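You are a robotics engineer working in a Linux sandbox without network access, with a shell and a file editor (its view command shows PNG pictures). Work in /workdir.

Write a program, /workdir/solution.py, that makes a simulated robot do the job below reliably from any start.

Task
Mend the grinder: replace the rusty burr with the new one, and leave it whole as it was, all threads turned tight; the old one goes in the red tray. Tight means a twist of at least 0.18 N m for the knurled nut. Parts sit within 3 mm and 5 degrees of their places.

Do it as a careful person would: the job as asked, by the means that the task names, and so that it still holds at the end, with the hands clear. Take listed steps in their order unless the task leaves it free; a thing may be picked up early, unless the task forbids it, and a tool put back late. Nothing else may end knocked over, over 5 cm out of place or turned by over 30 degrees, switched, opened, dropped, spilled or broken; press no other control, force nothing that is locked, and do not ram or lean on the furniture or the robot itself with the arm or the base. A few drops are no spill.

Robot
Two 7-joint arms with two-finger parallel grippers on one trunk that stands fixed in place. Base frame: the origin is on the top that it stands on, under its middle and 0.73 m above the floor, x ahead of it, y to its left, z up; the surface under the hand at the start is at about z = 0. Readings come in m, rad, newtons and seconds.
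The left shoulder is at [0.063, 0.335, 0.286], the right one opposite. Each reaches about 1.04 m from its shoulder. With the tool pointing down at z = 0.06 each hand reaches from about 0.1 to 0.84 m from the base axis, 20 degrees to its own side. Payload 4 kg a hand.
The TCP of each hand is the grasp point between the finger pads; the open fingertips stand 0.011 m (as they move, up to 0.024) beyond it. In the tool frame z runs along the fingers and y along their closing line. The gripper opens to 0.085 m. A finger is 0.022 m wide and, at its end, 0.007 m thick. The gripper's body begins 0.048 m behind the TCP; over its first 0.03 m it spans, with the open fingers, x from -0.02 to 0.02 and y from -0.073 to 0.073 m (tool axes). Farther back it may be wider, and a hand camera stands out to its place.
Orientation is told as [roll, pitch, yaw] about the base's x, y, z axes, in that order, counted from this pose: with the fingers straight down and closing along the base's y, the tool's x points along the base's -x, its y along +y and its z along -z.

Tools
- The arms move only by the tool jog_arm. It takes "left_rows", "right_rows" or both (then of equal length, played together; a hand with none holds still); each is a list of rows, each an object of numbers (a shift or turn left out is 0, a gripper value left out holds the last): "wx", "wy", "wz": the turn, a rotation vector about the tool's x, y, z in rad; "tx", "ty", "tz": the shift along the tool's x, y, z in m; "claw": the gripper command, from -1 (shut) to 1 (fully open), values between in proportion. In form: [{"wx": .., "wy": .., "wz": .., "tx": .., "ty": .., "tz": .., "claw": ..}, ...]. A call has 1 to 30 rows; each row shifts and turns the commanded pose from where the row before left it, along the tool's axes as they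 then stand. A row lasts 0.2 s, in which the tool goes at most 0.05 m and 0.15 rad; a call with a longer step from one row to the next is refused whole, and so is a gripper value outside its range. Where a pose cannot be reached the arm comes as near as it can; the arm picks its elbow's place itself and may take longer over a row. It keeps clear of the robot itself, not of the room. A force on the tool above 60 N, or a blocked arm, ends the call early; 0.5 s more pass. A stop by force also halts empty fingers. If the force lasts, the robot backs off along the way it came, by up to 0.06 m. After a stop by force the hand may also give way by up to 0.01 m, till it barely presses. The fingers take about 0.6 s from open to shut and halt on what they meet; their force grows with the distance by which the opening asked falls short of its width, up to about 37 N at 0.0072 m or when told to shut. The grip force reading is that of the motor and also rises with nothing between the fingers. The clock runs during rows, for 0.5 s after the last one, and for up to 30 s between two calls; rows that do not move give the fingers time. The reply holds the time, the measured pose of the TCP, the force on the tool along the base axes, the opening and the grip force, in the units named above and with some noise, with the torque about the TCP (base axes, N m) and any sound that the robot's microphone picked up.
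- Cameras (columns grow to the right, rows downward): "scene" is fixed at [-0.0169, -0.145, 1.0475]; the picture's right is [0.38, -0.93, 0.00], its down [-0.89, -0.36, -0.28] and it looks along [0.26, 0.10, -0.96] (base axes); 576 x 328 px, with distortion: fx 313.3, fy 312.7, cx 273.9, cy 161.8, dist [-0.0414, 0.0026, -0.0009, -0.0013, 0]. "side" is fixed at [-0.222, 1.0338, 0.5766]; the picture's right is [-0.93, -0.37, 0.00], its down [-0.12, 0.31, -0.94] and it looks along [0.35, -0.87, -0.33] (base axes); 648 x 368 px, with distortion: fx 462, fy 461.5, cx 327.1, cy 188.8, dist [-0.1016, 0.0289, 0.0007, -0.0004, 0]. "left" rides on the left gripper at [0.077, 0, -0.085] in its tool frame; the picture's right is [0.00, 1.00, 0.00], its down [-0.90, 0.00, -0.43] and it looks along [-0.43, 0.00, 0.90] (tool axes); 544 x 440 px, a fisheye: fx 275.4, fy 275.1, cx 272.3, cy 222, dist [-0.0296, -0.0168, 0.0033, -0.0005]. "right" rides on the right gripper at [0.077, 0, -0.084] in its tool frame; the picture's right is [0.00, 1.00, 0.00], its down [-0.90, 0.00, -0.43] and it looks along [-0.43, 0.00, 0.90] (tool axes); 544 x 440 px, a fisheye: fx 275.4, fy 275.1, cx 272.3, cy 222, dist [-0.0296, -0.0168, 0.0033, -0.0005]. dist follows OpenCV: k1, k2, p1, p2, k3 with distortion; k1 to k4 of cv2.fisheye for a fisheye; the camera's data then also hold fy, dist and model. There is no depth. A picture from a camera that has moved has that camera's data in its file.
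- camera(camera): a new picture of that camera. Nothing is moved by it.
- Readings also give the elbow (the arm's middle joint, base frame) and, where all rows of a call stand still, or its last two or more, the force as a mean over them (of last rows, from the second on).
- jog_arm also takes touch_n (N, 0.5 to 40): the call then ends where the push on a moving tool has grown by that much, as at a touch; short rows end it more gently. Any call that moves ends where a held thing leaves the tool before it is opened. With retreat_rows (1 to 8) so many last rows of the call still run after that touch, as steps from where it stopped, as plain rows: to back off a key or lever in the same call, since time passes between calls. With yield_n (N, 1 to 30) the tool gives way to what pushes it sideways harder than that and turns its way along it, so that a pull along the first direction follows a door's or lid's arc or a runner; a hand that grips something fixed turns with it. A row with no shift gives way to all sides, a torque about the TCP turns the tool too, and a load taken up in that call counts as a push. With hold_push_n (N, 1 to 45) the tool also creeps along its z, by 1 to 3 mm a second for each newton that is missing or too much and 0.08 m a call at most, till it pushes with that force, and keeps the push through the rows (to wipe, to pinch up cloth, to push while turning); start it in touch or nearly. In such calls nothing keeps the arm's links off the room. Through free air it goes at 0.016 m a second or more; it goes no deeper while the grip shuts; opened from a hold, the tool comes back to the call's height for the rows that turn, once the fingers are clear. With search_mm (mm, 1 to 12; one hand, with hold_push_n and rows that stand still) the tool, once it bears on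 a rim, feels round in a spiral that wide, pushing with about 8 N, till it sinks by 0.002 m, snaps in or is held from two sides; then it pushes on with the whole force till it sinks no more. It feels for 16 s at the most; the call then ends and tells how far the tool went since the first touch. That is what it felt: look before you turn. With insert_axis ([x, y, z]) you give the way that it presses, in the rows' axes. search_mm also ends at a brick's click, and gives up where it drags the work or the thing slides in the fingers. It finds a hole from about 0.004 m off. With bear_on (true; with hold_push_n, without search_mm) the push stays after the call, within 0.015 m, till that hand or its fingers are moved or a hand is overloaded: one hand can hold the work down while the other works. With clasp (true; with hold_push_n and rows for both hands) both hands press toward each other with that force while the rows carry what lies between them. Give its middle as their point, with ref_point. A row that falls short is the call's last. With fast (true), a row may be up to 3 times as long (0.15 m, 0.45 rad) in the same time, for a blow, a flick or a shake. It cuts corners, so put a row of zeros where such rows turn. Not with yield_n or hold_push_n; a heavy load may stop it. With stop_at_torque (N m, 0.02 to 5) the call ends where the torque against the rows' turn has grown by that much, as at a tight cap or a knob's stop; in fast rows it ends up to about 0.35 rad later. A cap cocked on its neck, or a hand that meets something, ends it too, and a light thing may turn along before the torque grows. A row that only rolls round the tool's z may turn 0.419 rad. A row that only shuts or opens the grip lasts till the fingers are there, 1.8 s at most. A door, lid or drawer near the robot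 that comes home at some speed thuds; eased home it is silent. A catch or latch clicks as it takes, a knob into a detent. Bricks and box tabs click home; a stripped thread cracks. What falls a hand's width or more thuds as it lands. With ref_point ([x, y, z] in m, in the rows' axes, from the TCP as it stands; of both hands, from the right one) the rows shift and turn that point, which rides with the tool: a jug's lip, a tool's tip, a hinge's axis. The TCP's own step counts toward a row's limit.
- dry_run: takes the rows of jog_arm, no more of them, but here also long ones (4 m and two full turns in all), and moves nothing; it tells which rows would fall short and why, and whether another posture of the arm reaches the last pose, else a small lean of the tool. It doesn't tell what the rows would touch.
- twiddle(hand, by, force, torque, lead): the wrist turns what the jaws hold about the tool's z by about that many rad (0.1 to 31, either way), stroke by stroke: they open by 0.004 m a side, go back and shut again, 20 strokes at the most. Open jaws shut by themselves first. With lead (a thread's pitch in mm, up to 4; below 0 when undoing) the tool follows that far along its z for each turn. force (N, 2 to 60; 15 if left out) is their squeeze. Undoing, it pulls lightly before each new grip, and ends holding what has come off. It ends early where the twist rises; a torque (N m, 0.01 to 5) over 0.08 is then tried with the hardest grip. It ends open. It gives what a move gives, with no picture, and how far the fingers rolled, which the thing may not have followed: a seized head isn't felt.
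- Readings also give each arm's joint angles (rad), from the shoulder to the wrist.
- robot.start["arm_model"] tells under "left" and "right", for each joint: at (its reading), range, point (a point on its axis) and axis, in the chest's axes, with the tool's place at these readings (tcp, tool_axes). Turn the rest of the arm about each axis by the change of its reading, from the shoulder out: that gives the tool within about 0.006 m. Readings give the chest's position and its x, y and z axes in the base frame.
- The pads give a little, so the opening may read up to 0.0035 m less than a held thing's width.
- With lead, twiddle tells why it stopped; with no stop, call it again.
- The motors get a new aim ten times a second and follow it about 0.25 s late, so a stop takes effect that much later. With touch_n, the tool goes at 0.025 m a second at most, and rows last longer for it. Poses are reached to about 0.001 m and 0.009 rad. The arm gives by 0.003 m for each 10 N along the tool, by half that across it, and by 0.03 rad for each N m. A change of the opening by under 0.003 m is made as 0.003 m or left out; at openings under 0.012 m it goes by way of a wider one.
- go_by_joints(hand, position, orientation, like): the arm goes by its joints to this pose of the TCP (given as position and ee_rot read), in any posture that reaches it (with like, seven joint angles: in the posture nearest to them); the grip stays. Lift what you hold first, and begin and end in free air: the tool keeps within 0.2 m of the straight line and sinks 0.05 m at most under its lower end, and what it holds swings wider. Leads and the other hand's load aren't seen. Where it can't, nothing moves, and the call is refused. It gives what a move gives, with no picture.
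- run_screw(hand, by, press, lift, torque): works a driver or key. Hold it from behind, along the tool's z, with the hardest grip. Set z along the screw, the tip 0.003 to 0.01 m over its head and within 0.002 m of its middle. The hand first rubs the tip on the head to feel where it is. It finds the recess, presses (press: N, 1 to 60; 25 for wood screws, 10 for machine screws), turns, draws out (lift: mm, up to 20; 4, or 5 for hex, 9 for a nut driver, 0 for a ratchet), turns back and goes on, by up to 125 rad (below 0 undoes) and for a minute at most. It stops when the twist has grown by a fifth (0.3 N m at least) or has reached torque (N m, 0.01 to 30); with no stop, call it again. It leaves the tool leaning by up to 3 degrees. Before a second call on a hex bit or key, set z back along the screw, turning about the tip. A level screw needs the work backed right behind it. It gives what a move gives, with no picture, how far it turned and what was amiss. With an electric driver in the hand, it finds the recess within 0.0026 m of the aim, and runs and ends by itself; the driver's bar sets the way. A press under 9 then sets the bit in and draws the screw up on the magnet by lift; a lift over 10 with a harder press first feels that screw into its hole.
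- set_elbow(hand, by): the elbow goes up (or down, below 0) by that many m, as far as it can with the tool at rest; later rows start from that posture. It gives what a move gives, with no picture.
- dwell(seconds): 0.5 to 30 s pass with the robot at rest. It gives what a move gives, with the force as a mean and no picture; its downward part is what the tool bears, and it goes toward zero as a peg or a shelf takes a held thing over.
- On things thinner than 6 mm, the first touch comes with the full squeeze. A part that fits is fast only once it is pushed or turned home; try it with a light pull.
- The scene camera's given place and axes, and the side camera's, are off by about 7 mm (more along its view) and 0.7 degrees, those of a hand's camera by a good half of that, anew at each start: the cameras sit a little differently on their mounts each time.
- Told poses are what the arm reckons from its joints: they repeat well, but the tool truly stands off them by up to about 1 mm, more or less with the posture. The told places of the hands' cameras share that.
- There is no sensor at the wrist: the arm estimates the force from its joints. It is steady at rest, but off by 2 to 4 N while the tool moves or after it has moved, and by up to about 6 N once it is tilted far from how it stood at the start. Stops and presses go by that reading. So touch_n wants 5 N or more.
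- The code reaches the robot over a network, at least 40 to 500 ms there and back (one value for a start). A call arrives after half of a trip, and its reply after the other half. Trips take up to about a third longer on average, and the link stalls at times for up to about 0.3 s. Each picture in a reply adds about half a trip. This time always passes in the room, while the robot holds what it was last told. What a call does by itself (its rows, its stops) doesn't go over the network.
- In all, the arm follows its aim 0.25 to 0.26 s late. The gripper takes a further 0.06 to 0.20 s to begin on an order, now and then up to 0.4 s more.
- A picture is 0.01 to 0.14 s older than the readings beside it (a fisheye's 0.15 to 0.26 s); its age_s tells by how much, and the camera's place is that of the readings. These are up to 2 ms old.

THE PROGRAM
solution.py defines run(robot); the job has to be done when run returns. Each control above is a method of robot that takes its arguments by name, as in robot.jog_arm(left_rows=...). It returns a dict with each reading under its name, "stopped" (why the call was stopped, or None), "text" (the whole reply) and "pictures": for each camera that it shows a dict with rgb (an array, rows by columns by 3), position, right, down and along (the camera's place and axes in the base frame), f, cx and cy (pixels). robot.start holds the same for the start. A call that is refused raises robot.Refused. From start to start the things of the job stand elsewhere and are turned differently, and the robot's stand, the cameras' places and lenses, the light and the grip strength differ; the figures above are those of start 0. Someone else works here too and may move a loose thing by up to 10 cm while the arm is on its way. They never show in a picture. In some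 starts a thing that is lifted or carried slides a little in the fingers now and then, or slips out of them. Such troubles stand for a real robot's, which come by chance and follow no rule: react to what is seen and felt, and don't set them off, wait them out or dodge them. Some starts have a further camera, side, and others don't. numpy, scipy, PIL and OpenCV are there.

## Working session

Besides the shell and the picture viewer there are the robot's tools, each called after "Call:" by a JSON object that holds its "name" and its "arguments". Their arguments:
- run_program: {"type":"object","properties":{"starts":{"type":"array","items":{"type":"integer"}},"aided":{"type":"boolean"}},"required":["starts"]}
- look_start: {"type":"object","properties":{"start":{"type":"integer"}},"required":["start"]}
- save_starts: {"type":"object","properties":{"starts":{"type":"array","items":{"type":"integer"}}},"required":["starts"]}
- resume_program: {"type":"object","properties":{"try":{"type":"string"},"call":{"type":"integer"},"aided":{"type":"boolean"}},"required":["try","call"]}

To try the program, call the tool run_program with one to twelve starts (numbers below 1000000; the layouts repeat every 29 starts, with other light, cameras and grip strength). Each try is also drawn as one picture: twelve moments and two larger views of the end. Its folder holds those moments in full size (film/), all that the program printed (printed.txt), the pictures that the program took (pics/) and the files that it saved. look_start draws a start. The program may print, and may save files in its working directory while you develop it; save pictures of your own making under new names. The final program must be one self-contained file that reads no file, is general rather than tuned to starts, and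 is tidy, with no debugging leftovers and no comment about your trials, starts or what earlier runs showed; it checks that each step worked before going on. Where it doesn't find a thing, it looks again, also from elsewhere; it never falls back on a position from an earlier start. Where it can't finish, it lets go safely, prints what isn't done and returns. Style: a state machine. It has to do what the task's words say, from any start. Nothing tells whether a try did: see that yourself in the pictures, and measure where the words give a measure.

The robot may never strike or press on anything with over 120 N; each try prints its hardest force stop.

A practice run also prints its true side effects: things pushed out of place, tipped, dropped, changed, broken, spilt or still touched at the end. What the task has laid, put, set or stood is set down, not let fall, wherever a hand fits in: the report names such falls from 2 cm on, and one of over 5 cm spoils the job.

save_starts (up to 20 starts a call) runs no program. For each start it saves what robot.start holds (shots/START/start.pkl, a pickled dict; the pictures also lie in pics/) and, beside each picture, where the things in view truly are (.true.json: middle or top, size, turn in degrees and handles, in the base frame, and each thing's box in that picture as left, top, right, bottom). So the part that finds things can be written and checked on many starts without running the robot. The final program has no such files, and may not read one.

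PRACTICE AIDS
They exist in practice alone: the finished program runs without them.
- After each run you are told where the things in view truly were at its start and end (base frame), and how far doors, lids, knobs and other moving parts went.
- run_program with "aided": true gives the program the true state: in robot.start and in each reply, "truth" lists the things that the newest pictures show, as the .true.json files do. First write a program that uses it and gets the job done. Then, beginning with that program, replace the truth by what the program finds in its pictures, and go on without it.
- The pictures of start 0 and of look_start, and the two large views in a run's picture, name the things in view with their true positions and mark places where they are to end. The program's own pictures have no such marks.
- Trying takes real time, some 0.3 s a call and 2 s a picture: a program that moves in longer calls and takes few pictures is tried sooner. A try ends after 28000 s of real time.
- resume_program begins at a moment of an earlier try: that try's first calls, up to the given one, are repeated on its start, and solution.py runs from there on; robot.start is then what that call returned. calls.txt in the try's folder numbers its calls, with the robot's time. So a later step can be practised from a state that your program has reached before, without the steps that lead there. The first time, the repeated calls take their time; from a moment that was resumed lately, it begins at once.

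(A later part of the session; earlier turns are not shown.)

```bash
cd /workdir && sed -n 1,380p src/e_job.py
```

```text
# ---------------------------------------------------------------- the job

CLEAR = SHAFT_TOP + 0.026   # what is carried passes over the grinder with its foot at this height
LEFT_PARK = np.array([0.14, 0.67, 0.43])
LOOKOUTS = ((0.32, -0.30, 150), (0.38, -0.05, 170), (0.28, -0.10, 115), (0.24, 0.12, 85))   # x, y, heading in degrees
PECKS = [np.zeros(3)] * 2 + [radius * level(turn) for radius, count in ((0.0009, 6), (0.0018, 9))
                             for turn in np.arange(count) * 2 * np.pi / count]
FAIR, GOOD = 0.2, 0.28      # the least quality of a match where something is known to rest, and elsewhere
MAX_TROUBLES, MAX_SEARCHES, MAX_STATES = 25, 5, 300


class Job:
    """The state machine. Each state is a method that returns the next one."""

    def __init__(self, robot):
        self.robot = robot
        self.arm = Arm(robot, "right")
        self.mount = np.zeros(6)      # correction of the hand camera: shift and turn in its own axes
        self.tool_in_camera = []      # the TCP and the tool's axes as the camera's data have them
        self.first_views = []         # from the lookouts, with nothing taken apart yet
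        self.axis = None              # foot of the grinder's shaft, as the tilted hand finds it
        self.roll_axis = None         # the same, as the upright hand finds it
        self.heading = None           # of the tilted hand at the grinder
        self.tray = self.dish = None
        self.crank_home = self.crank_heading = None
        self.crank_set = False
        self.nut_state = "tight"      # tight, loose or started
        self.stack = [OLD_BURR, *STACK[1:]]
        self.lying = {}               # part -> Place
        self.hold = None
        self.missing = None           # a part whose place is not known
        self.searches = Counter()     # for each part, since it was last in the hand
        self.discarded = False
        self.planned = None           # the hand pose planned last
        self.failed = []              # planned hand poses that ended in trouble
        self.troubles = 0

    def run(self):
        state = self.survey
        for _ in range(MAX_STATES):
            try:
                self.planned = None
                state = state()
            except (Trouble, self.robot.Refused) as trouble:
                print(f"{state.__name__}: {trouble}")
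                self.troubles += 1
                if self.planned is not None:
                    self.failed.append(self.planned)
                state = self.recover
            if state is None:
                return
        raise GiveUp("the job makes no headway")

    # ---- states

    def survey(self):
        """Move the left arm aside and find the grinder, the tray and the dish."""
        left = Arm(self.robot, "left")
        left.move(LEFT_PARK, hand_axes(left.heading + 1.35 - left.bearing, 0.0))
        self.arm.go_home()
        self.first_views = list(self.look_round())
        views = self.first_views + [View(self.robot.start["pictures"][side], self.mount) for side in ("right", "left")]
        self.note_trays(views)
        bases = [view.find(BASE_CIRCLES, at_height(middle, 0), 0.06)
                 for view in views for middle, _, _ in view.patches(is_green, 0.01)[:2]]
        base = max(bases, key=lambda seen: seen.support, default=None)
        if base is None or base.support < 0.5 or self.tray is None or self.dish is None:
            raise Trouble("the grinder, the red tray or the dish was not found")
        self.axis = base.foot
        self.lying[NEW_BURR] = Place(NEW_BURR, at_height(self.dish, TRAY_FLOOR), sure=True)
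        return self.calibrate

    def calibrate(self):
        """Look at the whole grinder from several poses; solve for its axis and the camera's mount."""
        self.heading = self.best_heading(Hold.intended(RING, TILT), self.axis + UP * RING.seat, np.radians(110))
        if self.heading is None:
            raise GiveUp("the grinder is out of reach")
        tilted = hand_axes(self.heading, TILT)
        for _ in range(4):
            self.travel(at_height(self.axis, 0.24), tilted, gap=0.06)
            seen = self.look().find(BASE_CIRCLES, self.axis, 0.12)
            shifted, self.axis = apart(seen.foot, self.axis), seen.foot
            if seen.support > 0.5 and shifted < 0.008:
                break
        else:
            raise Trouble("the grinder is not where it was seen")
        poses = [(0.24, 0, TILT), (0.21, 0, TILT), (0.26, 0, 0), (0.22, 0.5, 0), (0.22, -1.1, 0), (0.22, -2.7, 0)]
        views = []
        for z, turn, tilt in poses:
            self.arm.move(at_height(self.axis, z), hand_axes(self.heading + turn, tilt))
            views.append(self.look())
        self.mount, self.axis, self.roll_axis = solve_mount(views, [pose[2] > 0 for pose in poses], self.axis)
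        for view in self.first_views:
            view.remount(self.mount)
        heading, clearness = views[0].crank_heading(self.axis + UP * CRANK.seat)
        if clearness < 25:
            raise Trouble("the crank does not show")
        self.crank_home = self.crank_heading = heading
        return self.choose

    def choose(self):
        """Pick the next step from what is on the grinder, on the table and in the hand."""
        if self.missing:
            return self.search
        if self.hold and self.hold.part is OLD_BURR:
            return self.discard
        if self.hold:
            return self.fit if self.hold.part is self.wanted() and self.hold.in_view else self.put_aside
        if OLD_BURR in self.stack:
            return self.take_off if self.nut_state == "loose" else self.unscrew
        if self.stack and self.stack[-1] is CRANK and not self.crank_set:
            return self.turn_crank
        if self.wanted():
            return self.pick_up
        return {"loose": self.screw_on, "started": self.tighten, "tight": self.inspect}[self.nut_state]

    def unscrew(self):
        """Turn the nut off its thread, stroke by stroke, and lift it."""
        self.round_nut(NUT_HOME)
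        height, rise = max(self.nut_height(), 0.0), PITCH * STROKE / (2 * np.pi)
        self.arm.reach(self.upright(NUT, NUT_HOME + height), self.arm.plumb, 0.0005)
        for _ in range(14):
            self.arm.shut(NUT.width)
            self.arm.roll(-STROKE, -min(rise, max(NUT.seat - NUT_HOME - height, 0.0)))
            height += rise
            if height > NUT.seat - NUT_HOME - 0.0005 and self.comes_up():
                self.nut_state = "loose"
                self.take(Hold.intended(NUT, 0.0))
                self.arm.lift(0.03, step=0.01)
                return self.choose
            self.arm.open(NUT.width + 0.01)
            self.arm.roll_to(-STROKE / 2)
        raise GiveUp("the nut does not come off")

    def take_off(self):
        """Take the top part off the grinder."""
        part = self.stack[-1]
        if part is not CRANK:
            self.look_at_grinder(opening(part))
        self.lift_off(Place(part, self.axis + UP * part.seat, self.crank_heading))
        return self.choose

    def put_aside(self):
        """Set the held part down on a free spot from which the hand can take it again."""
        self.set_down(*self.free_spot())
        return self.choose

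    def discard(self):
        """Set the rusty burr down in the red tray."""
        heading = self.tray_heading()
        self.carry(at_height(self.tray - 0.08 * level(heading), CLEAR), heading)
        self.find_tray()
        self.set_down(at_height(self.tray, TRAY_FLOOR), self.tray_heading())
        self.rise()
        self.find_tray()
        self.discarded = apart(self.lying[OLD_BURR].middle, self.tray) < 0.035
        return self.choose

    def pick_up(self):
        """Take the part that is wanted next from the table, if it stands upright with room for the tilted hand."""
        part = self.wanted()
        hold, place = Hold.intended(part, TILT), self.lying[part]
        if not place.sure:
            place = self.lying[part] = (self.examine(part, place.middle, FAIR) or self.lose(part)).place
        for _ in range(4):
            heading = self.grasp_heading(place)
            if heading is None:
                return self.rearrange
            axes = hand_axes(heading, TILT)
            self.travel(place.foot + UP * (0.065 - part.hold) - axes @ hold.offset, axes, gap=FULL_GAP)
            expected, place = place, self.close_look(place) or self.lose(part)
            if apart(place.foot, expected.foot) < 0.008 and abs(wrap(place.heading - expected.heading)) < 0.07:
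                break
        self.come_down(part, place.foot - axes @ hold.offset, axes, part.height - part.hold + 0.006)
        self.arm.shut(part.width)
        self.take(hold)
        self.gauge()
        self.arm.lift(0.03, step=0.015)
        return self.choose

    def rearrange(self):
        """Take a part that has tumbled or is hard to get at; where there is room, so that it can be tipped upright."""
        part = self.wanted()
        position, axes, hold = self.loose_grasp(self.lying[part])
        self.come_down(part, position, axes, 0.055)
        self.arm.shut(BAR_THICKNESS + 0.001 if part is CRANK else 0.012, 2 * part.radius)
        self.take(hold)
        self.arm.lift(0.03, step=0.015)
        return self.choose

    def fit(self):
        """Thread the held part onto the shaft and lower it to its seat."""
        hold, axes = self.hold, hand_axes(self.heading, TILT)
        part = hold.part
        self.carry(self.axis + UP * CLEAR, self.heading)
        self.gauge()
        for peck in PECKS:
            above = self.axis + peck + UP * (part.mouth + 0.004)
            self.arm.reach(above - axes @ hold.offset, axes, 0.0004, step=0.02)
            self.gauge()
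            self.arm.lift(max(part.mouth - 0.012, part.seat - 0.004) - self.held_foot()[2], step=0.001, touch_n=5)
            if self.held_foot()[2] < part.mouth - 0.0025:
                break
            self.arm.lift(0.004)
        else:
            raise Trouble(f"the {part.name} does not go in")
        if self.held_foot()[2] > part.seat + 0.001:
            self.slide_down(part.seat)
        if self.held_foot()[2] > part.seat + 0.0035:
            self.gauge()
        if self.held_foot()[2] > part.seat + 0.0035:
            raise Trouble(f"the {part.name} stops short of its seat")
        self.missing = part
        self.let_go()
        if self.match_on_shaft(part).quality < 0.85 * part.shows:
            raise Trouble(f"the {part.name} does not show on its seat")
        self.missing = None
        self.stack.append(part)
        if part is CRANK:
            self.crank_heading = self.heading
        return self.choose

    def turn_crank(self):
        """Turn the crank on its shaft till it points as it did at first."""
        for _ in range(5):
            self.crank_heading, _ = self.look_at_grinder().crank_heading(self.axis + UP * CRANK.seat)
            error = wrap(self.crank_home - self.crank_heading)
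            if abs(error) < np.radians(1.5):
                self.crank_set = True
                return self.choose
            axes = hand_axes(handy(self.crank_heading + error / 2) - error / 2, 0.0)
            self.travel(self.upright(CRANK, CRANK.seat + 0.04), axes, gap=opening(CRANK))
            self.arm.reach(self.upright(CRANK, CRANK.seat), axes, 0.0005, step=0.02)
            self.arm.shut(CRANK.width)
            self.arm.roll(-error)
            self.arm.open(opening(CRANK))
        raise Trouble("the crank does not stay as it is turned")

    def screw_on(self):
        """Run the nut down by long strokes till less than a turn is left."""
        self.round_nut(NUT.seat)
        left = self.nut_height()
        for _ in range(12):
            angle = min(STROKE, 2 * np.pi * (left / PITCH - 0.5))
            if angle < 1.0:
                self.nut_state = "started"
                return self.choose
            self.arm.roll_to(angle - STROKE / 2)
            self.arm.reach(self.upright(NUT, NUT_HOME + left), self.arm.plumb)
            self.arm.shut(NUT.width)
            self.arm.lift(-0.001)
            self.arm.roll(angle, PITCH * angle / (2 * np.pi), stop_at_torque=0.45)
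            self.arm.open(NUT.width + 0.01)
            left = (left - PITCH * angle / (2 * np.pi) + self.nut_height()) / 2
        raise GiveUp("the nut does not run down its thread")

    def tighten(self):
        """Turn the nut till its twist is well over what counts as tight, twice running."""
        self.round_nut(NUT_HOME, twist=0.5)
        confirmed = 0
        for _ in range(6):
            self.arm.reply = self.robot.twiddle(hand="right", by=2 * np.pi, force=25, torque=0.3, lead=PITCH * 1000)
            confirmed = confirmed + 1 if self.arm.reply["stopped"] else 0
            if confirmed == 2:
                self.nut_state = "tight"
                return self.choose
        raise GiveUp("the nut does not get tight")

    def inspect(self):
        """Check that the nut and the crank sit as they did at first, and take the hand away."""
        self.round_nut(NUT_HOME, twist=0.5)
        if self.nut_height() > 0.003:
            self.nut_state = "started"
            raise Trouble("the nut is not down on the crank")
        heading, _ = self.look_at_grinder().crank_heading(self.axis + UP * CRANK.seat)
        if abs(wrap(heading - self.crank_home)) > np.radians(5):
            raise GiveUp("the crank has turned away from its first heading")
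        self.withdraw()
        print("done")

    def recover(self):
        """Get clear after a setback. What is still held will be set down and taken anew."""
        arm = self.arm
        if self.hold and arm.holding:
            self.hold.sure = False
            arm.lift(self.travel_height() - arm.position[2], step=0.01)
        else:
            self.missing = self.hold.part if self.hold else self.missing
            arm.open(max(arm.gap, opening(self.missing or NUT)))
            self.hold = None
        self.go_home()
        if self.troubles > MAX_TROUBLES:
            raise GiveUp("too many setbacks")
        return self.survey if self.crank_home is None else self.choose

    def search(self):
        """Find the missing part, on the table or back on the grinder. If it shows nowhere, feel for it on the shaft."""
        part = self.missing
        self.searches[part] += 1
        if self.searches[part] > MAX_SEARCHES:
            raise GiveUp(f"the {part.name} cannot be found and taken")
        on_shaft = None if part in self.lying else self.match_on_shaft(part)
        if not on_shaft or on_shaft.quality < part.shows or self.searches[part] > 1:
            seen = self.search_table(part)
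            if seen:
                self.lying[part], self.missing = seen.place, None
                return self.choose
        if not on_shaft:
            raise Trouble(f"the {part.name} was not found")
        foot = on_shaft.place.foot if on_shaft.quality > part.shows else self.axis
        self.lift_off(replace(on_shaft.place, foot=at_height(foot, max(foot[2], part.seat))))
        return self.choose

    # ---- steps of the states

    def wanted(self):
        """The part to be picked up next, or None."""
        if OLD_BURR in self.stack:
            return None
        if not self.discarded:
            return OLD_BURR
        return STACK[len(self.stack)] if len(self.stack) < len(STACK) else None

    def undone(self):
        """What is left of the job, in words."""
        steps = [] if self.discarded else ["put the rusty burr in the red tray"]
        steps += [f"fit the {part.name}" for part in STACK if part not in self.stack or not self.discarded]
        return ", ".join([*steps, "tighten and check the nut"])

    def take(self, hold):
        self.hold, self.missing, self.searches[hold.part] = hold, None, 0
        self.lying.pop(hold.part, None)
        if hold.part in self.stack:
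            self.stack.remove(hold.part)
        if hold.part is CRANK:
            self.crank_set = False

    def lose(self, part):
        self.missing = part
        raise Trouble(f"the {part.name} is not where it was")

    def held_foot(self):
        return self.arm.position + self.arm.axes @ self.hold.offset

    def upright(self, part, z):
        """The place of the upright hand that holds a part on the shaft, its foot at this height."""
        return self.roll_axis + UP * (z + grasp_offset(part, 0.0)[2])

    def travel_height(self):
        return CLEAR + max(0.024, np.linalg.norm(self.hold.offset) if self.hold else 0.0)

    def rise(self):
        if self.arm.position[2] < self.travel_height() - 0.004:
            self.arm.lift(self.travel_height() - self.arm.position[2], step=0.04)

    def go_home(self):
        """Go up and to the home posture. An arm that is jammed well above the table goes there from where it is."""
        try:
            self.arm.lift(0.30 - self.arm.position[2])
        except Trouble:
            if self.arm.position[2] < CLEAR:
                raise
        self.arm.go_home()

    def route(self, position, axes):
        """The poses on the way to a pose: over the grinder's top, and turning the way that the wrist allows."""
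        arm, poses = self.arm, []
        if apart(position, arm.position) > 0.02 or Rotation.from_matrix(arm.axes.T @ axes).magnitude() > 0.1:
            start, end = (at_height(point, max(point[2], self.travel_height())) for point in (arm.position, position))
            if start[2] > arm.position[2] + 0.004:
                poses.append((start, arm.axes))
            if abs(heading_of(axes) - arm.heading) > 2.0:
                poses.append(((start + end) / 2, hand_axes((heading_of(axes) + arm.heading) / 2, 0.0)))
            if end[2] > position[2] + 0.004:
                poses.append((end, axes))
        return [*poses, (position, axes)]

    def travel(self, position, axes, gap=None, **options):
        for pose in self.route(position, axes)[:-1]:
```

```bash
cd /workdir && sed -n 381,760p src/e_job.py; cat dev/dbg.py dev/drop.py
```

```text
            self.arm.move(*pose)
        self.arm.reach(position, axes, gap=gap, **options)

    def carry(self, foot, heading):
        axes = hand_axes(heading, self.hold.tilt)
        self.travel(foot - axes @ self.hold.offset, axes)

    def come_down(self, part, position, axes, way):
        """Bring the open fingers down round a part, feeling for the last of the way. Till taken, it counts as missing."""
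        self.travel(position + UP * way, axes, gap=opening(part), step=0.025)
        self.missing = part
        if self.arm.lift(position[2] - self.arm.position[2], step=0.005, touch_n=12):
            raise Trouble(f"the fingers met something on the way to the {part.name}")

    def lift_off(self, place):
        """Lift a part off the shaft. The crank and the nut are taken from straight above."""
        part = place.part
        if part in (CRANK, NUT):
            heading = handy(place.heading)
            hold = Hold.intended(part, 0.0, wrap(place.heading - heading) if part is CRANK else 0.0)
            foot = place.foot + self.roll_axis - self.axis
        else:
            heading, hold, foot = self.heading, Hold.intended(part, TILT), place.foot
        axes = hand_axes(heading, hold.tilt)
        self.travel(foot + UP * 0.04 - axes @ hold.offset, axes, gap=opening(part))
        self.arm.reach(foot - axes @ hold.offset, axes, 0.0005, step=0.02)
        self.arm.shut(part.width)
        self.take(hold)
        self.gauge()
        self.arm.lift(0.02, step=0.005)
        self.arm.lift(self.travel_height() - self.arm.position[2], step=0.02)

    def set_down(self, spot, heading):
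        """Lower the held part till it rests with its foot over a spot, and let it go."""
        hold, part = self.hold, self.hold.part
        z = spot[2] + part.foot_height(hold.lean)
        self.carry(at_height(spot, z + 0.03), heading)
        self.gauge()
        self.slide_down(z)
        if self.held_foot()[2] > z + 0.012:
            self.gauge()
        if not -0.005 < self.held_foot()[2] - z < (0.012 if hold.sure else 0.025):
            raise Trouble(f"the {part.name} does not come to rest where it should")
        foot = at_height(self.held_foot(), spot[2] + part.foot_height(hold.settled))
        self.lying[part] = Place(part, foot, heading + hold.turn, hold.settled, hold.spin, hold.sure)
        self.let_go()

    def slide_down(self, z):
        """Lower the held part till it touches, slowly near the height where it should."""
        for _ in range(4):
            way = self.held_foot()[2] - z
            if way > 0.007 and self.arm.lift(0.005 - way, step=0.004, touch_n=7):
                continue
            if not self.arm.lift(z - 0.008 - self.held_foot()[2], step=0.0012, touch_n=5):
                return
            if self.held_foot()[2] < z + 0.0025:
                return

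    def let_go(self):
        part, self.hold = self.hold.part, None
        self.arm.open(opening(part))
        self.arm.lift(0.02, step=0.01)

    def comes_up(self):
        """Pull lightly at what is held; tells whether it follows."""
        before = self.arm.position[2]
        if not self.arm.lift(0.007, step=0.0007, touch_n=6):
            return True
        self.arm.lift(before - self.arm.position[2])
        return False

    def round_nut(self, z, twist=-STROKE / 2):
        """Set the open, upright fingers round the nut, by default with the wrist rolled to its clockwise end."""
        if not self.arm.upright or apart(self.axis, self.arm.position) > 0.005:
            self.travel(self.upright(NUT, CLEAR), hand_axes(handy(self.heading), 0.0))
        self.arm.open(NUT.width + 0.01)
        self.arm.roll_to(twist)
        self.arm.reach(self.upright(NUT, z), self.arm.plumb, 0.0005, step=0.015)

    def withdraw(self):
        """Set down what is held and take the hand well clear."""
        if self.hold:
            self.put_aside()
        self.arm.open(max(self.arm.gap, 0.05))
        self.arm.lift(0.32 - self.arm.position[2])

    # ---- looking

    def look(self):
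        picture = self.robot.camera(camera="right")["pictures"]["right"]
        camera = np.stack([picture[key] for key in ("right", "down", "along")])
        self.tool_in_camera.append(camera @ np.column_stack([self.arm.axes, self.arm.position - picture["position"]]))
        return View(picture, self.mount)

    def gauge(self):
        """Measure where the held part sits in the hand, and how far it has slid since it was taken."""
        hold = self.hold
        if not hold.in_view:
            return
        view, part = self.look(), hold.part
        picture = view.picture
        tool = np.stack([picture[key] for key in ("right", "down", "along")], 1) @ np.median(self.tool_in_camera, 0)
        axes, position = tool[:, :3], tool[:, 3] + picture["position"]
        foot = position + axes @ grasp_offset(part, TILT)
        error = view.apparent_height(part.circles, foot, part.height - part.hold) - foot[2]
        hold.bias = error if hold.bias is None else hold.bias
        if 0.002 < hold.bias - error < part.height - part.hold:
            foot = foot + UP * (error - hold.bias)
        seen = view.find(part.circles, foot, 0.005)
        if seen.support > 0.5:
            hold.offset = axes.T @ (seen.foot - position)

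    def nut_height(self):
        """How far the nut stands above its tight place, from a slanting view of it on the shaft."""
        view = self.look()
        fits = [view.fit(NUT.circles, self.roll_axis + UP * z, free=UP[None])
                for z in np.arange(NUT_HOME - 0.001, NUT.seat + 0.002, 0.001)]
        return max(fits, key=lambda seen: seen.support).foot[2] - NUT_HOME

    def look_at_grinder(self, gap=0.06):
        """Look straight down the shaft with the empty hand, and follow the grinder if it has been moved."""
        for _ in range(3):
            self.travel(at_height(self.axis, 0.225), hand_axes(self.heading, TILT), gap=max(gap, 0.06))
            view = self.look()
            seen = view.find(BASE_CIRCLES, self.axis, 0.12)
            shift = seen.foot - self.axis
            if seen.support > 0.5 and np.linalg.norm(shift) < 0.002:
                self.axis = self.axis + 0.3 * shift
                return view
            if seen.support > 0.5:
                self.axis, self.roll_axis = self.axis + shift, self.roll_axis + shift
        raise Trouble("the grinder is not where it was seen")

    def match_on_shaft(self, part):
        """The best match for a part on or a little over its seat, seen from above and at a slant."""
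        views = [self.look_at_grinder(opening(part))]
        self.travel(at_height(self.axis + 0.04 * level(self.heading), 0.225), hand_axes(self.heading, 0.0))
        views.append(self.look())
        guess = Place(part, self.axis + UP * (part.seat + 0.006))
        if part is CRANK:
            guess.heading, _ = views[0].crank_heading(guess.foot)
        return match(views, guess, (0.006, 0.006, 0.008), 0.05)

    def look_round(self):
        """Yield a view from each lookout."""
        for x, y, degrees in LOOKOUTS:
            self.travel(np.array([x, y, 0.30]), hand_axes(np.radians(degrees), TILT), gap=None if self.hold else FULL_GAP)
            yield self.look()

    def note_trays(self, views):
        def middle(colour, side, known):
            middles = [seen for seen in (view.square(colour, side) for view in views) if seen is not None]
            return np.median(middles, 0) if middles else known

        self.tray, self.dish = middle(is_red, TRAY_SIDE, self.tray), middle(is_blue, DISH_SIDE, self.dish)

    def find_tray(self):
        """See where the red tray stands now: from here, or else from the lookouts."""
        for view in chain([self.look()], self.look_round()):
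            tray = view.square(is_red, TRAY_SIDE)
            if tray is not None:
                self.tray = tray
                return
        raise Trouble("the red tray was not found")

    def changed_spots(self):
        """The spots of the table that have changed since the start and are not accounted for: clearly, and faintly."""
        self.go_home()
        views = list(self.look_round())
        self.note_trays(views)
        grinder = self.grinder_posts(self.crank_home)
        changes, points = zip(*(view.changes(first, grinder) for view, first in zip(views, self.first_views)))
        change, points = np.sort(changes, 0)[-2:].prod(0), points[0]
        known = [*ROBOT_POSTS, (*self.axis[:2], 0.04, 1.0), (*self.dish[:2], 0.02, 1.0)]
        known += [post for part, place in self.lying.items() if part is not self.missing for post in place.posts()]
        peaks = on_table(points) & (room_at(points, known) > 0.004) & (change == cv2.dilate(change, np.ones((21, 21))))
        spots, clear = points[peaks][np.argsort(-change[peaks])], (change[peaks] > 0.05).sum()
        return spots[:clear], spots[clear:]

    def search_table(self, part):
        """The best match for a part at the spots that have changed, or None. Each new search goes further."""
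        clear, faint = self.changed_spots()
        for spots, least in ((clear[:6], FAIR), ([self.dish, *faint[:2 * self.searches[part] - 2]], GOOD)):
            found = []
            for spot in spots:
                self.go_home()
                found += filter(None, [self.examine(part, spot, least)])
                if found and found[-1].quality > 1.2 * GOOD:
                    break
            if found:
                return max(found, key=lambda seen: seen.evidence)
        return None

    def views_of(self, spot, wish):
        """Views of a spot on the table from above and at a slant, as far as the hand has room."""
        views, heights = [], np.array([0.10, 0.14, 0.19, 0.25])[:, None, None]
        for tilts in (np.array([TILT, 0.4]), np.array([SCOOP / 2, 0.0])):
            axes = np.broadcast_to(hand_axes(ALL_HEADINGS[:, None], tilts), (len(heights), len(ALL_HEADINGS), 2, 3, 3))
            tools = at_height(spot, 0.0) + heights[..., None] * UP + np.zeros(axes.shape[:-1])
            room = hand_room(tools, axes, FULL_GAP, self.posts(), self.front())
            costs = crowding(room, 0.008) + 3 * heights + (0.0, 0.1) + 0.05 * abs(ALL_HEADINGS - wish)[:, None]
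            best = self.best_pose(tools, axes, costs)
            if best is not None:
                self.travel(tools[best], axes[best], gap=FULL_GAP)
                views.append(self.look())
        return views

    def examine(self, part, spot, least):
        """Look closely at what rests near a spot. Tells the match if it is this part, with at least this quality."""
        place = self.lying.get(part)
        for _ in range(3):
            views = self.views_of(spot, handy(place.heading) if place and place.on_side else self.heading)
            if not views:
                return None
            floor = at_height(spot, self.floor_at(spot))
            seen = match_resting(views, part, floor, 0.05 if part is CRANK else 0.03)
            if seen.quality < least or not self.is_it(seen, views):
                return None
            place, spot = seen.place, seen.place.middle
            if apart(spot, floor) < 0.02 and self.floor_at(spot) == floor[2]:
                break
        return seen

    def is_it(self, seen, views):
        """Whether a match is the part that it is meant to be, and no other loose one."""
        place, part = seen.place, seen.place.part
        if part is CRANK:
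            return looks_brown(views, place.knob)
        if part.profile == CONE and looks_brown(views, place.foot + 0.01 * place.axis) != (part is OLD_BURR):
            return False
        floor = at_height(place.middle, self.floor_at(place.middle))
        return all(match_resting(views, other, floor, other.radius).evidence < seen.evidence
                   for other in self.lying if other.profile != part.profile)

    def close_look(self, place):
        """Check from just above that a part stands near its place. If so, note and tell exactly where."""
        view, part = self.look(), place.part
        seen = match([view], place, (0.024, 0.024, 0.0), 0.3)
        if seen.quality < 0.9 * part.shows:
            return None
        foot = view.fit(part.circles, seen.place.foot).foot
        heading = view.crank_heading(foot)[0] if part is CRANK else place.heading
        self.lying[part] = Place(part, foot, heading, sure=place.sure)
        return self.lying[part]

    # ---- planning

    def floor_at(self, point):
        return TRAY_FLOOR if apart(point, self.dish) < 0.04 or apart(point, self.tray) < 0.05 else 0.0

    def front(self):
        """The x up to which the table surely reaches."""
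        return max(TABLE[1, 0], self.axis[0] + 0.11)

    def grinder_posts(self, crank_heading):
        """The whole grinder as upright posts; with no heading, without its crank."""
        posts = [(*self.axis[:2], *shape) for shape in ((0.057, 0.012), (0.048, 0.06), (0.03, 0.15), (0.014, 0.19))]
        return posts + ([] if crank_heading is None else Place(CRANK, self.axis + UP * CRANK.seat, crank_heading).posts())

    def posts(self, foot=None, part=None):
        """What stands in the way, as upright posts; without a part at a foot and what it stands on or in."""
        posts = list(ROBOT_POSTS)
        if foot is None or foot[2] < 0.05:
            posts += self.grinder_posts(self.crank_heading if CRANK in self.stack else None)
        for middle, radius, top in ((self.tray, 0.075, 0.022), (self.dish, 0.06, 0.012)):
            if foot is None or apart(foot, middle) > 0.8 * radius:
                posts.append((*middle[:2], radius, top))
        for other, place in self.lying.items():
            posts += place.posts() if other is not part else []
        return posts

    def best_pose(self, tools, axes, costs):
        """The index of the cheapest hand pose that the arm can go to, or None. Those like a failed one cost more."""
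        axes = np.broadcast_to(axes, (*tools.shape, 3))
        marks = np.concatenate([tools + axes @ WRIST, tools + axes @ CAMERA], -1)

        def like(mark):
            return np.linalg.norm(marks - mark, axis=-1) < 0.04

        costs = costs + sum(0.5 * like(mark) for mark in self.failed)
        for attempt in range(30):
            best = np.unravel_index(costs.argmin(), costs.shape)
            if costs[best] == np.inf:
                break
            if self.arm.can_go(self.route(tools[best], axes[best])):
                self.planned = marks[best]
                return best
            if attempt == 0 and not self.hold:
                self.go_home()
            else:
                costs[like(marks[best])] = np.inf
        return None

    def best_heading(self, hold, foot, wish, headings=HEADINGS, least=-np.inf):
        """The heading at which the hand has most room to hold a part at a foot, or None."""
        axes = hand_axes(headings, hold.tilt)
        tools = foot - axes @ hold.offset
        room = hand_room(tools, axes, opening(hold.part), self.posts(foot, hold.part), self.front())
        best = self.best_pose(tools, axes, crowding(room, least) + 0.05 * abs(headings - wish))
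        return None if best is None else headings[best]

    def tray_heading(self):
        heading = self.best_heading(self.hold, at_height(self.tray, TRAY_FLOOR), np.radians(150))
        if heading is None:
            raise Trouble("the red tray is out of reach")
        return heading

    def grasp_heading(self, place):
        """The heading at which the tilted hand can take a part as intended, or None."""
        heading = unwound(place.heading)
        headings = np.array([heading]) if place.part is CRANK else HEADINGS
        if place.lean or not HEADINGS[0] - 0.2 < headings[0] < HEADINGS[-1] + 0.2:
            return None
        return self.best_heading(Hold.intended(place.part, TILT), place.foot, self.heading, headings, 0.004)

    def loose_grasp(self, place):
        """Some grasp of a part: the hand's position and axes, and how the part will then sit in it."""
        part, tilts = place.part, np.array([SCOOP, -0.09, 0.35, TILT])
        points, turns = place.grips()
        headings = unwound(place.heading - turns) if place.directed else ALL_HEADINGS[:, None]
        axes = hand_axes(headings, tilts)
        lowest = np.maximum(self.floor_at(place.middle) + 0.002, points[..., 2] - 0.0115 * place.lean)
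        rises = lowest + FINGER * abs(np.sin(tilts)) - points[..., 2]
        ahead = 0.0 if place.on_side else 0.012 * np.sin(tilts)[:, None] * level(headings)
        tools = points + rises[..., None] * UP + ahead - fingertips(part) * axes[..., 2]
        tippings = np.minimum(TIPPED - tilts, place.lean) * ((tilts < 0) & (turns == 0) & (part is not OLD_BURR))
        knob = place.posts()[2:] if not place.on_side else []
        room = hand_room(tools, axes, opening(part), self.posts(place.foot, part) + knob, self.front())
        best = self.best_pose(tools, axes, crowding(room, -0.012) + 100 * place.on_side * np.maximum(rises + 0.004, 0)
                              - 0.3 * tippings + 0.03 * abs(headings - self.heading) + 0.02 * abs(tilts))
        if best is None:
            raise Trouble(f"the hand cannot get at the {part.name}")
        tilt, turn, tipping = (np.broadcast_to(values, room.shape)[best] for values in (tilts, turns, tippings))
        offset = axes[best].T @ (place.foot - tools[best])
        return tools[best], axes[best], Hold(part, tilt + tipping, offset, turn, place.lean - tipping, place.spin, sure=False)

    def free_spot(self):
        """A spot near the grinder, and the hand's heading there, with room to set the held part down and take it again."""
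        hold, part, posts = self.hold, self.hold.part, self.posts()
        spots = grid(np.arange(0.15, self.front() - 0.075, 0.02), np.arange(-0.32, 0.32, 0.02), [0.0])[:, None]
        headings = ALL_HEADINGS if hold.turn or hold.spin else HEADINGS[::2]
        axes = hand_axes(headings, hold.tilt)
        tools = spots + UP * part.foot_height(hold.lean) - axes @ hold.offset
        ends = spots + (part is CRANK) * KNOB_OUT * level(headings + hold.turn + hold.spin)
        if hold.settled:
            later, later_tilt, later_spots = unwound(headings + hold.turn), SCOOP, ends
        else:
            later, later_tilt, later_spots = unwound(headings + hold.turn + hold.spin), TILT, spots
        later_axes = hand_axes(later, later_tilt)
        later_tools = later_spots - later_axes @ grasp_offset(part, later_tilt)
        room = np.minimum(*(hand_room(*pose, opening(part), posts, self.front())
                            for pose in ((tools, axes), (later_tools, later_axes))))
        spare = np.minimum(room_at(spots, posts), room_at(ends, posts)) - part.radius - (0.03 if hold.lean else 0.0)
        awkward = abs(later - later.clip(HEADINGS[0], HEADINGS[-1]))
        best = self.best_pose(tools, axes, apart(spots, self.axis) + 0.08 * abs(later - self.heading) + 2 * awkward
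                              + crowding(room, 0.0) + crowding(spare - 0.02))
        if best is None:
            raise Trouble(f"there is no free spot for the {part.name}")
        return spots[best[0], 0], headings[best[1]]


def run(robot):
    job = Job(robot)
    try:
        job.run()
    except GiveUp as reason:
        print(f"not finished, as {reason}; left to do: {job.undone()}")
        try:
            job.withdraw()
        except (Trouble, robot.Refused) as trouble:
            print(f"the hand is not clear: {trouble}")


# ================= development wrapper =================
import pickle as _pk, builtins as _bi, time as _tm
_run=run
_LOG=open('log.txt','w')
def _p(t): _LOG.write(t.replace(', ',',').replace("'",'')+'\n'); _LOG.flush()
_prev=['']
def print(*a):
    t=' '.join(map(str,a)); _p('!! '+t)
    if t[:25]!=_prev[0]: _bi.print(t[:60])
    _prev[0]=t[:25]
def _short(t):
    return ' | '.join(l for l in t.split('\n') if l and not l.startswith(('left_','right_','chest','time_s','right joints allow','left joints allow','truth')))[:420]
class _Proxy:
    def __init__(s,r):
        s._r=r; s.start=r.start; s.Refused=r.Refused; s.n=0; s.last=r.start; s.job=None; s.state=''; s.calls=0; s.T={}
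    def __getattr__(s,name):
        f=getattr(s._r,name)
        def g(**k):
            o=f(**k); s.calls+=1
            if name=='dry_run':
                if 'every row is in reach' not in o['text']: _p(f"  #{s.calls} dry{len(k['right_rows'])} "+o['text'][:200].replace('\n',' | '))
                return o
            if name=='camera':
                P=dict(o['pictures'][k['camera']]); j=s.job; s.n+=1
                rgb=P.pop('rgb'); tag=f'v{s.n:03d}'
                cv2.imwrite(tag+'.png',rgb[...,::-1])
                st=dict(state=s.state,held=j.hold and j.hold.part.name,mount=j.mount,axis=j.axis,roll_axis=j.roll_axis,offset=j.hold and j.hold.offset,stack=[p.name for p in j.stack],missing=j.missing and j.missing.name,lying={p.name:(v.foot,v.heading,v.lean) for p,v in j.lying.items()})
                _pk.dump((P,{a:b for a,b in s.last.items() if a not in('pictures','truth')},o.get('truth'),st),open(tag+'.pkl','wb'))
                ch=''
                for t in o.get('truth') or []:
                    c=t.get('centre') or t.get('top'); key=(tuple(c),t.get('yaw'),t.get('tilt'))
                    old=s.T.get(t['name'])
                    if old is not None and (max(abs(np.subtract(old[0],key[0])))>0.0015 or abs((old[1] or 0)-(key[1] or 0))>1 or old[2]!=key[2]): s.T[t['name']]=key; ch+=f" {t['name']}{list(c)} y{t.get('yaw')} t{t.get('tilt')};"
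                    s.T.setdefault(t['name'],key)
                _p(f'  #{s.calls} {tag}'+ch)
                return o
            if 'right_position' in o:
                s.last=o; rows=k.get('right_rows') or k.get('left_rows') or []
                ex={a:b for a,b in k.items() if not a.endswith('_rows')} if name!='go_by_joints' else ''
                A=Rotation.from_euler("xyz",o['right_ee_rot']).as_matrix()@np.diag([-1.0,1.0,-1.0])
                e=f"h{np.degrees(heading_of(A)):.0f} t{np.degrees(np.arcsin(A[2,0])):.0f}"
                stp=o['stopped']; stp='' if not stp else ' TOUCH' if 'as much as was asked' in stp else ' STOP:'+_short(o['text'])
                _p(f"  #{s.calls} {o['time_s']:.0f}s {name[:4].replace('jog_','')}{len(rows) or ''} {ex or ''} {(np.array(o['right_position'])*1e3).round(1).tolist()} {e} F{np.round(o['right_contact_force']).astype(int).tolist()} g{o['right_finger_gap']*1e3:.1f} q{np.round(o['right_joint angles'],1)[[0,1,2,6]].tolist()}"+stp+(' >>'+_short(o['text']) if (not stp and _short(o['text']) not in('','stopped: None','stopped: no')) else ''))
            return o
        return g
def _wrap(cls,name,fmt):
    f=getattr(cls,name)
    def g(self,*a,**k):
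        r=f(self,*a,**k); t=fmt(self,a,r)
        if t: _p('   .'+name+' '+t)
        return r
    g.__name__=name; setattr(cls,name,g)
def _mm(x): return (np.asarray(x)*1e3).round(1).tolist()
def _pl(p): return f'{p.part.name} {_mm(p.middle)} h{np.degrees(p.heading):.0f} l{np.degrees(p.lean):.0f} s{p.spin:.1f}' if p else 'None'
def _ma(m): return f'{_pl(m.place)} q{m.quality:.2f} e{m.evidence:.0f}'
_wrap(View,'crank_heading',lambda s,a,r:f'{np.degrees(r[0]):.1f} {r[1]:.0f}')
_wrap(Job,'gauge',lambda s,a,r:s.hold.in_view and f'{_mm(s.arm.axes@(s.hold.offset-grasp_offset(s.hold.part,s.hold.tilt)))} b{s.hold.bias*1e3:.1f}')
_wrap(Job,'nut_height',lambda s,a,r:f'{r*1e3:.2f}')
_wrap(Job,'free_spot',lambda s,a,r:f'{_mm(r[0])} {np.degrees(r[1]):.0f}')
_wrap(Job,'changed_spots',lambda s,a,r:f'{[(x[:n,:2]*1e3).round().astype(int).tolist() for x,n in zip(r,(9,3))]}')
_wrap(Job,'match_on_shaft',lambda s,a,r:_ma(r))
_wrap(Job,'close_look',lambda s,a,r:_pl(r)+f' q{_last[0].quality:.2f}')
_wrap(Job,'loose_grasp',lambda s,a,r:f'{_mm(r[0])} h{np.degrees(heading_of(r[1])):.0f} t{np.degrees(np.arcsin(r[1][2,0])):.0f}->{np.degrees(r[2].tilt):.0f} turn{r[2].turn:.1f} lean{np.degrees(r[2].lean):.0f}')
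_wrap(Job,'slide_down',lambda s,a,r:f'{(s.held_foot()[2]-a[0])*1e3:+.1f}')
_wrap(Job,'find_tray',lambda s,a,r:f'{_mm(s.tray)}')
_last=[None]; _m0=match; _m1=match_resting
def match(*a,**k):
    _last[0]=_m0(*a,**k); return _last[0]
def match_resting(*a,**k):
    r=_m1(*a,**k); _p('   .resting '+_ma(r)); return r
def _state(name):
    f=getattr(Job,name)
    def g(self):
        self.robot.state=name
        _p(f"== {name} held={self.hold and self.hold.part.name} top={self.stack[-1].name if self.stack else None} call {self.robot.calls}")
        _pk.dump(_plain(self),open(f'job{self.robot.calls:04d}.pkl','wb'))
        if name=='calibrate': _pk.dump([({k:x for k,x in v.picture.items() if k!='rgb'},cv2.imencode('.png',v.picture['rgb'])[1].tobytes()) for v in self.first_views],open('first.pkl','wb'))
        return f(self)
    g.__name__=name; setattr(Job,name,g)
_PARTS={p.name:p for p in (OLD_BURR,*STACK)}
def _plain(j):
    d={k:v for k,v in j.__dict__.items() if k not in('robot','arm','first_views') and not callable(v)}
    d['stack']=[p.name for p in j.stack]; d['missing']=j.missing and j.missing.name; d.pop('searches')
    d['hold']=j.hold and dict(j.hold.__dict__,part=j.hold.part.name)
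    d['lying']=[dict(v.__dict__,part=p.name) for p,v in j.lying.items()]; d['held_gap']=j.arm.held_gap
    return d
for _n in STATES_DBG: _state(_n)
_init=Job.__init__
def _i(self,robot):
    _init(self,robot); robot.job=self
    if RESUME is not None:
        d=_pk.loads(RESUME[0]); d['stack']=[_PARTS[n] for n in d['stack']]; d['missing']=_PARTS.get(d['missing'])
        d['hold']=d['hold'] and Hold(**dict(d['hold'],part=_PARTS[d['hold']['part']]))
        d['lying']={_PARTS[v['part']]:Place(**dict(v,part=_PARTS[v['part']])) for v in d['lying']}
        self.arm.held_gap=d.pop('held_gap'); self.__dict__.update(d); self.survey=self.choose
        self.first_views=[View(dict(P,rgb=cv2.imdecode(np.frombuffer(b,np.uint8),1)),self.mount) for P,b in _pk.loads(RESUME[1])]
        open('first.pkl','wb').write(RESUME[1])
Job.__init__=_i
def run(robot):
    _run(_Proxy(robot))
# ---- practice only: let go of the carried part now and then, to exercise the recovery
_play=Arm.play
def _dropping(self,rows,**options):
    j=self.robot.job; R=self.robot.__dict__
    if 'rng' not in R:
        R['rng']=np.random.default_rng(int(abs(self.robot.start['right_position'][0])*1e4)+DROP_SEED); R['drops']=0
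    if j.hold and self.held_gap and not options and len(rows)>=4 and R['drops']<DROP_MAX and j.hold.part.name in DROP_PARTS and R['rng'].random()<(2.5 if j.hold.part is CRANK and not R['drops'] else 1)*DROP_P*min(len(rows),12)/10:
        R['drops']+=1; k=int(R['rng'].integers(0,len(rows)-2)); rows=[dict(r) for r in rows]+[row(),row(),row()]
        for r in rows: r.pop('claw',None)
        rows[k].update(claw=row(gap=self.held_gap+0.008)['claw']); rows[k+3].update(claw=-1.0); rows+=[row()]*2
        print('DROP',j.hold.part.name,self.robot.state)
    return _play(self,rows,**options)
Arm.play=_dropping
DROP_SEED=0; DROP_MAX=3; DROP_P=0.16; DROP_PARTS=('crank','nut','lid','hopper','ring burr','rusty burr','new burr')
```

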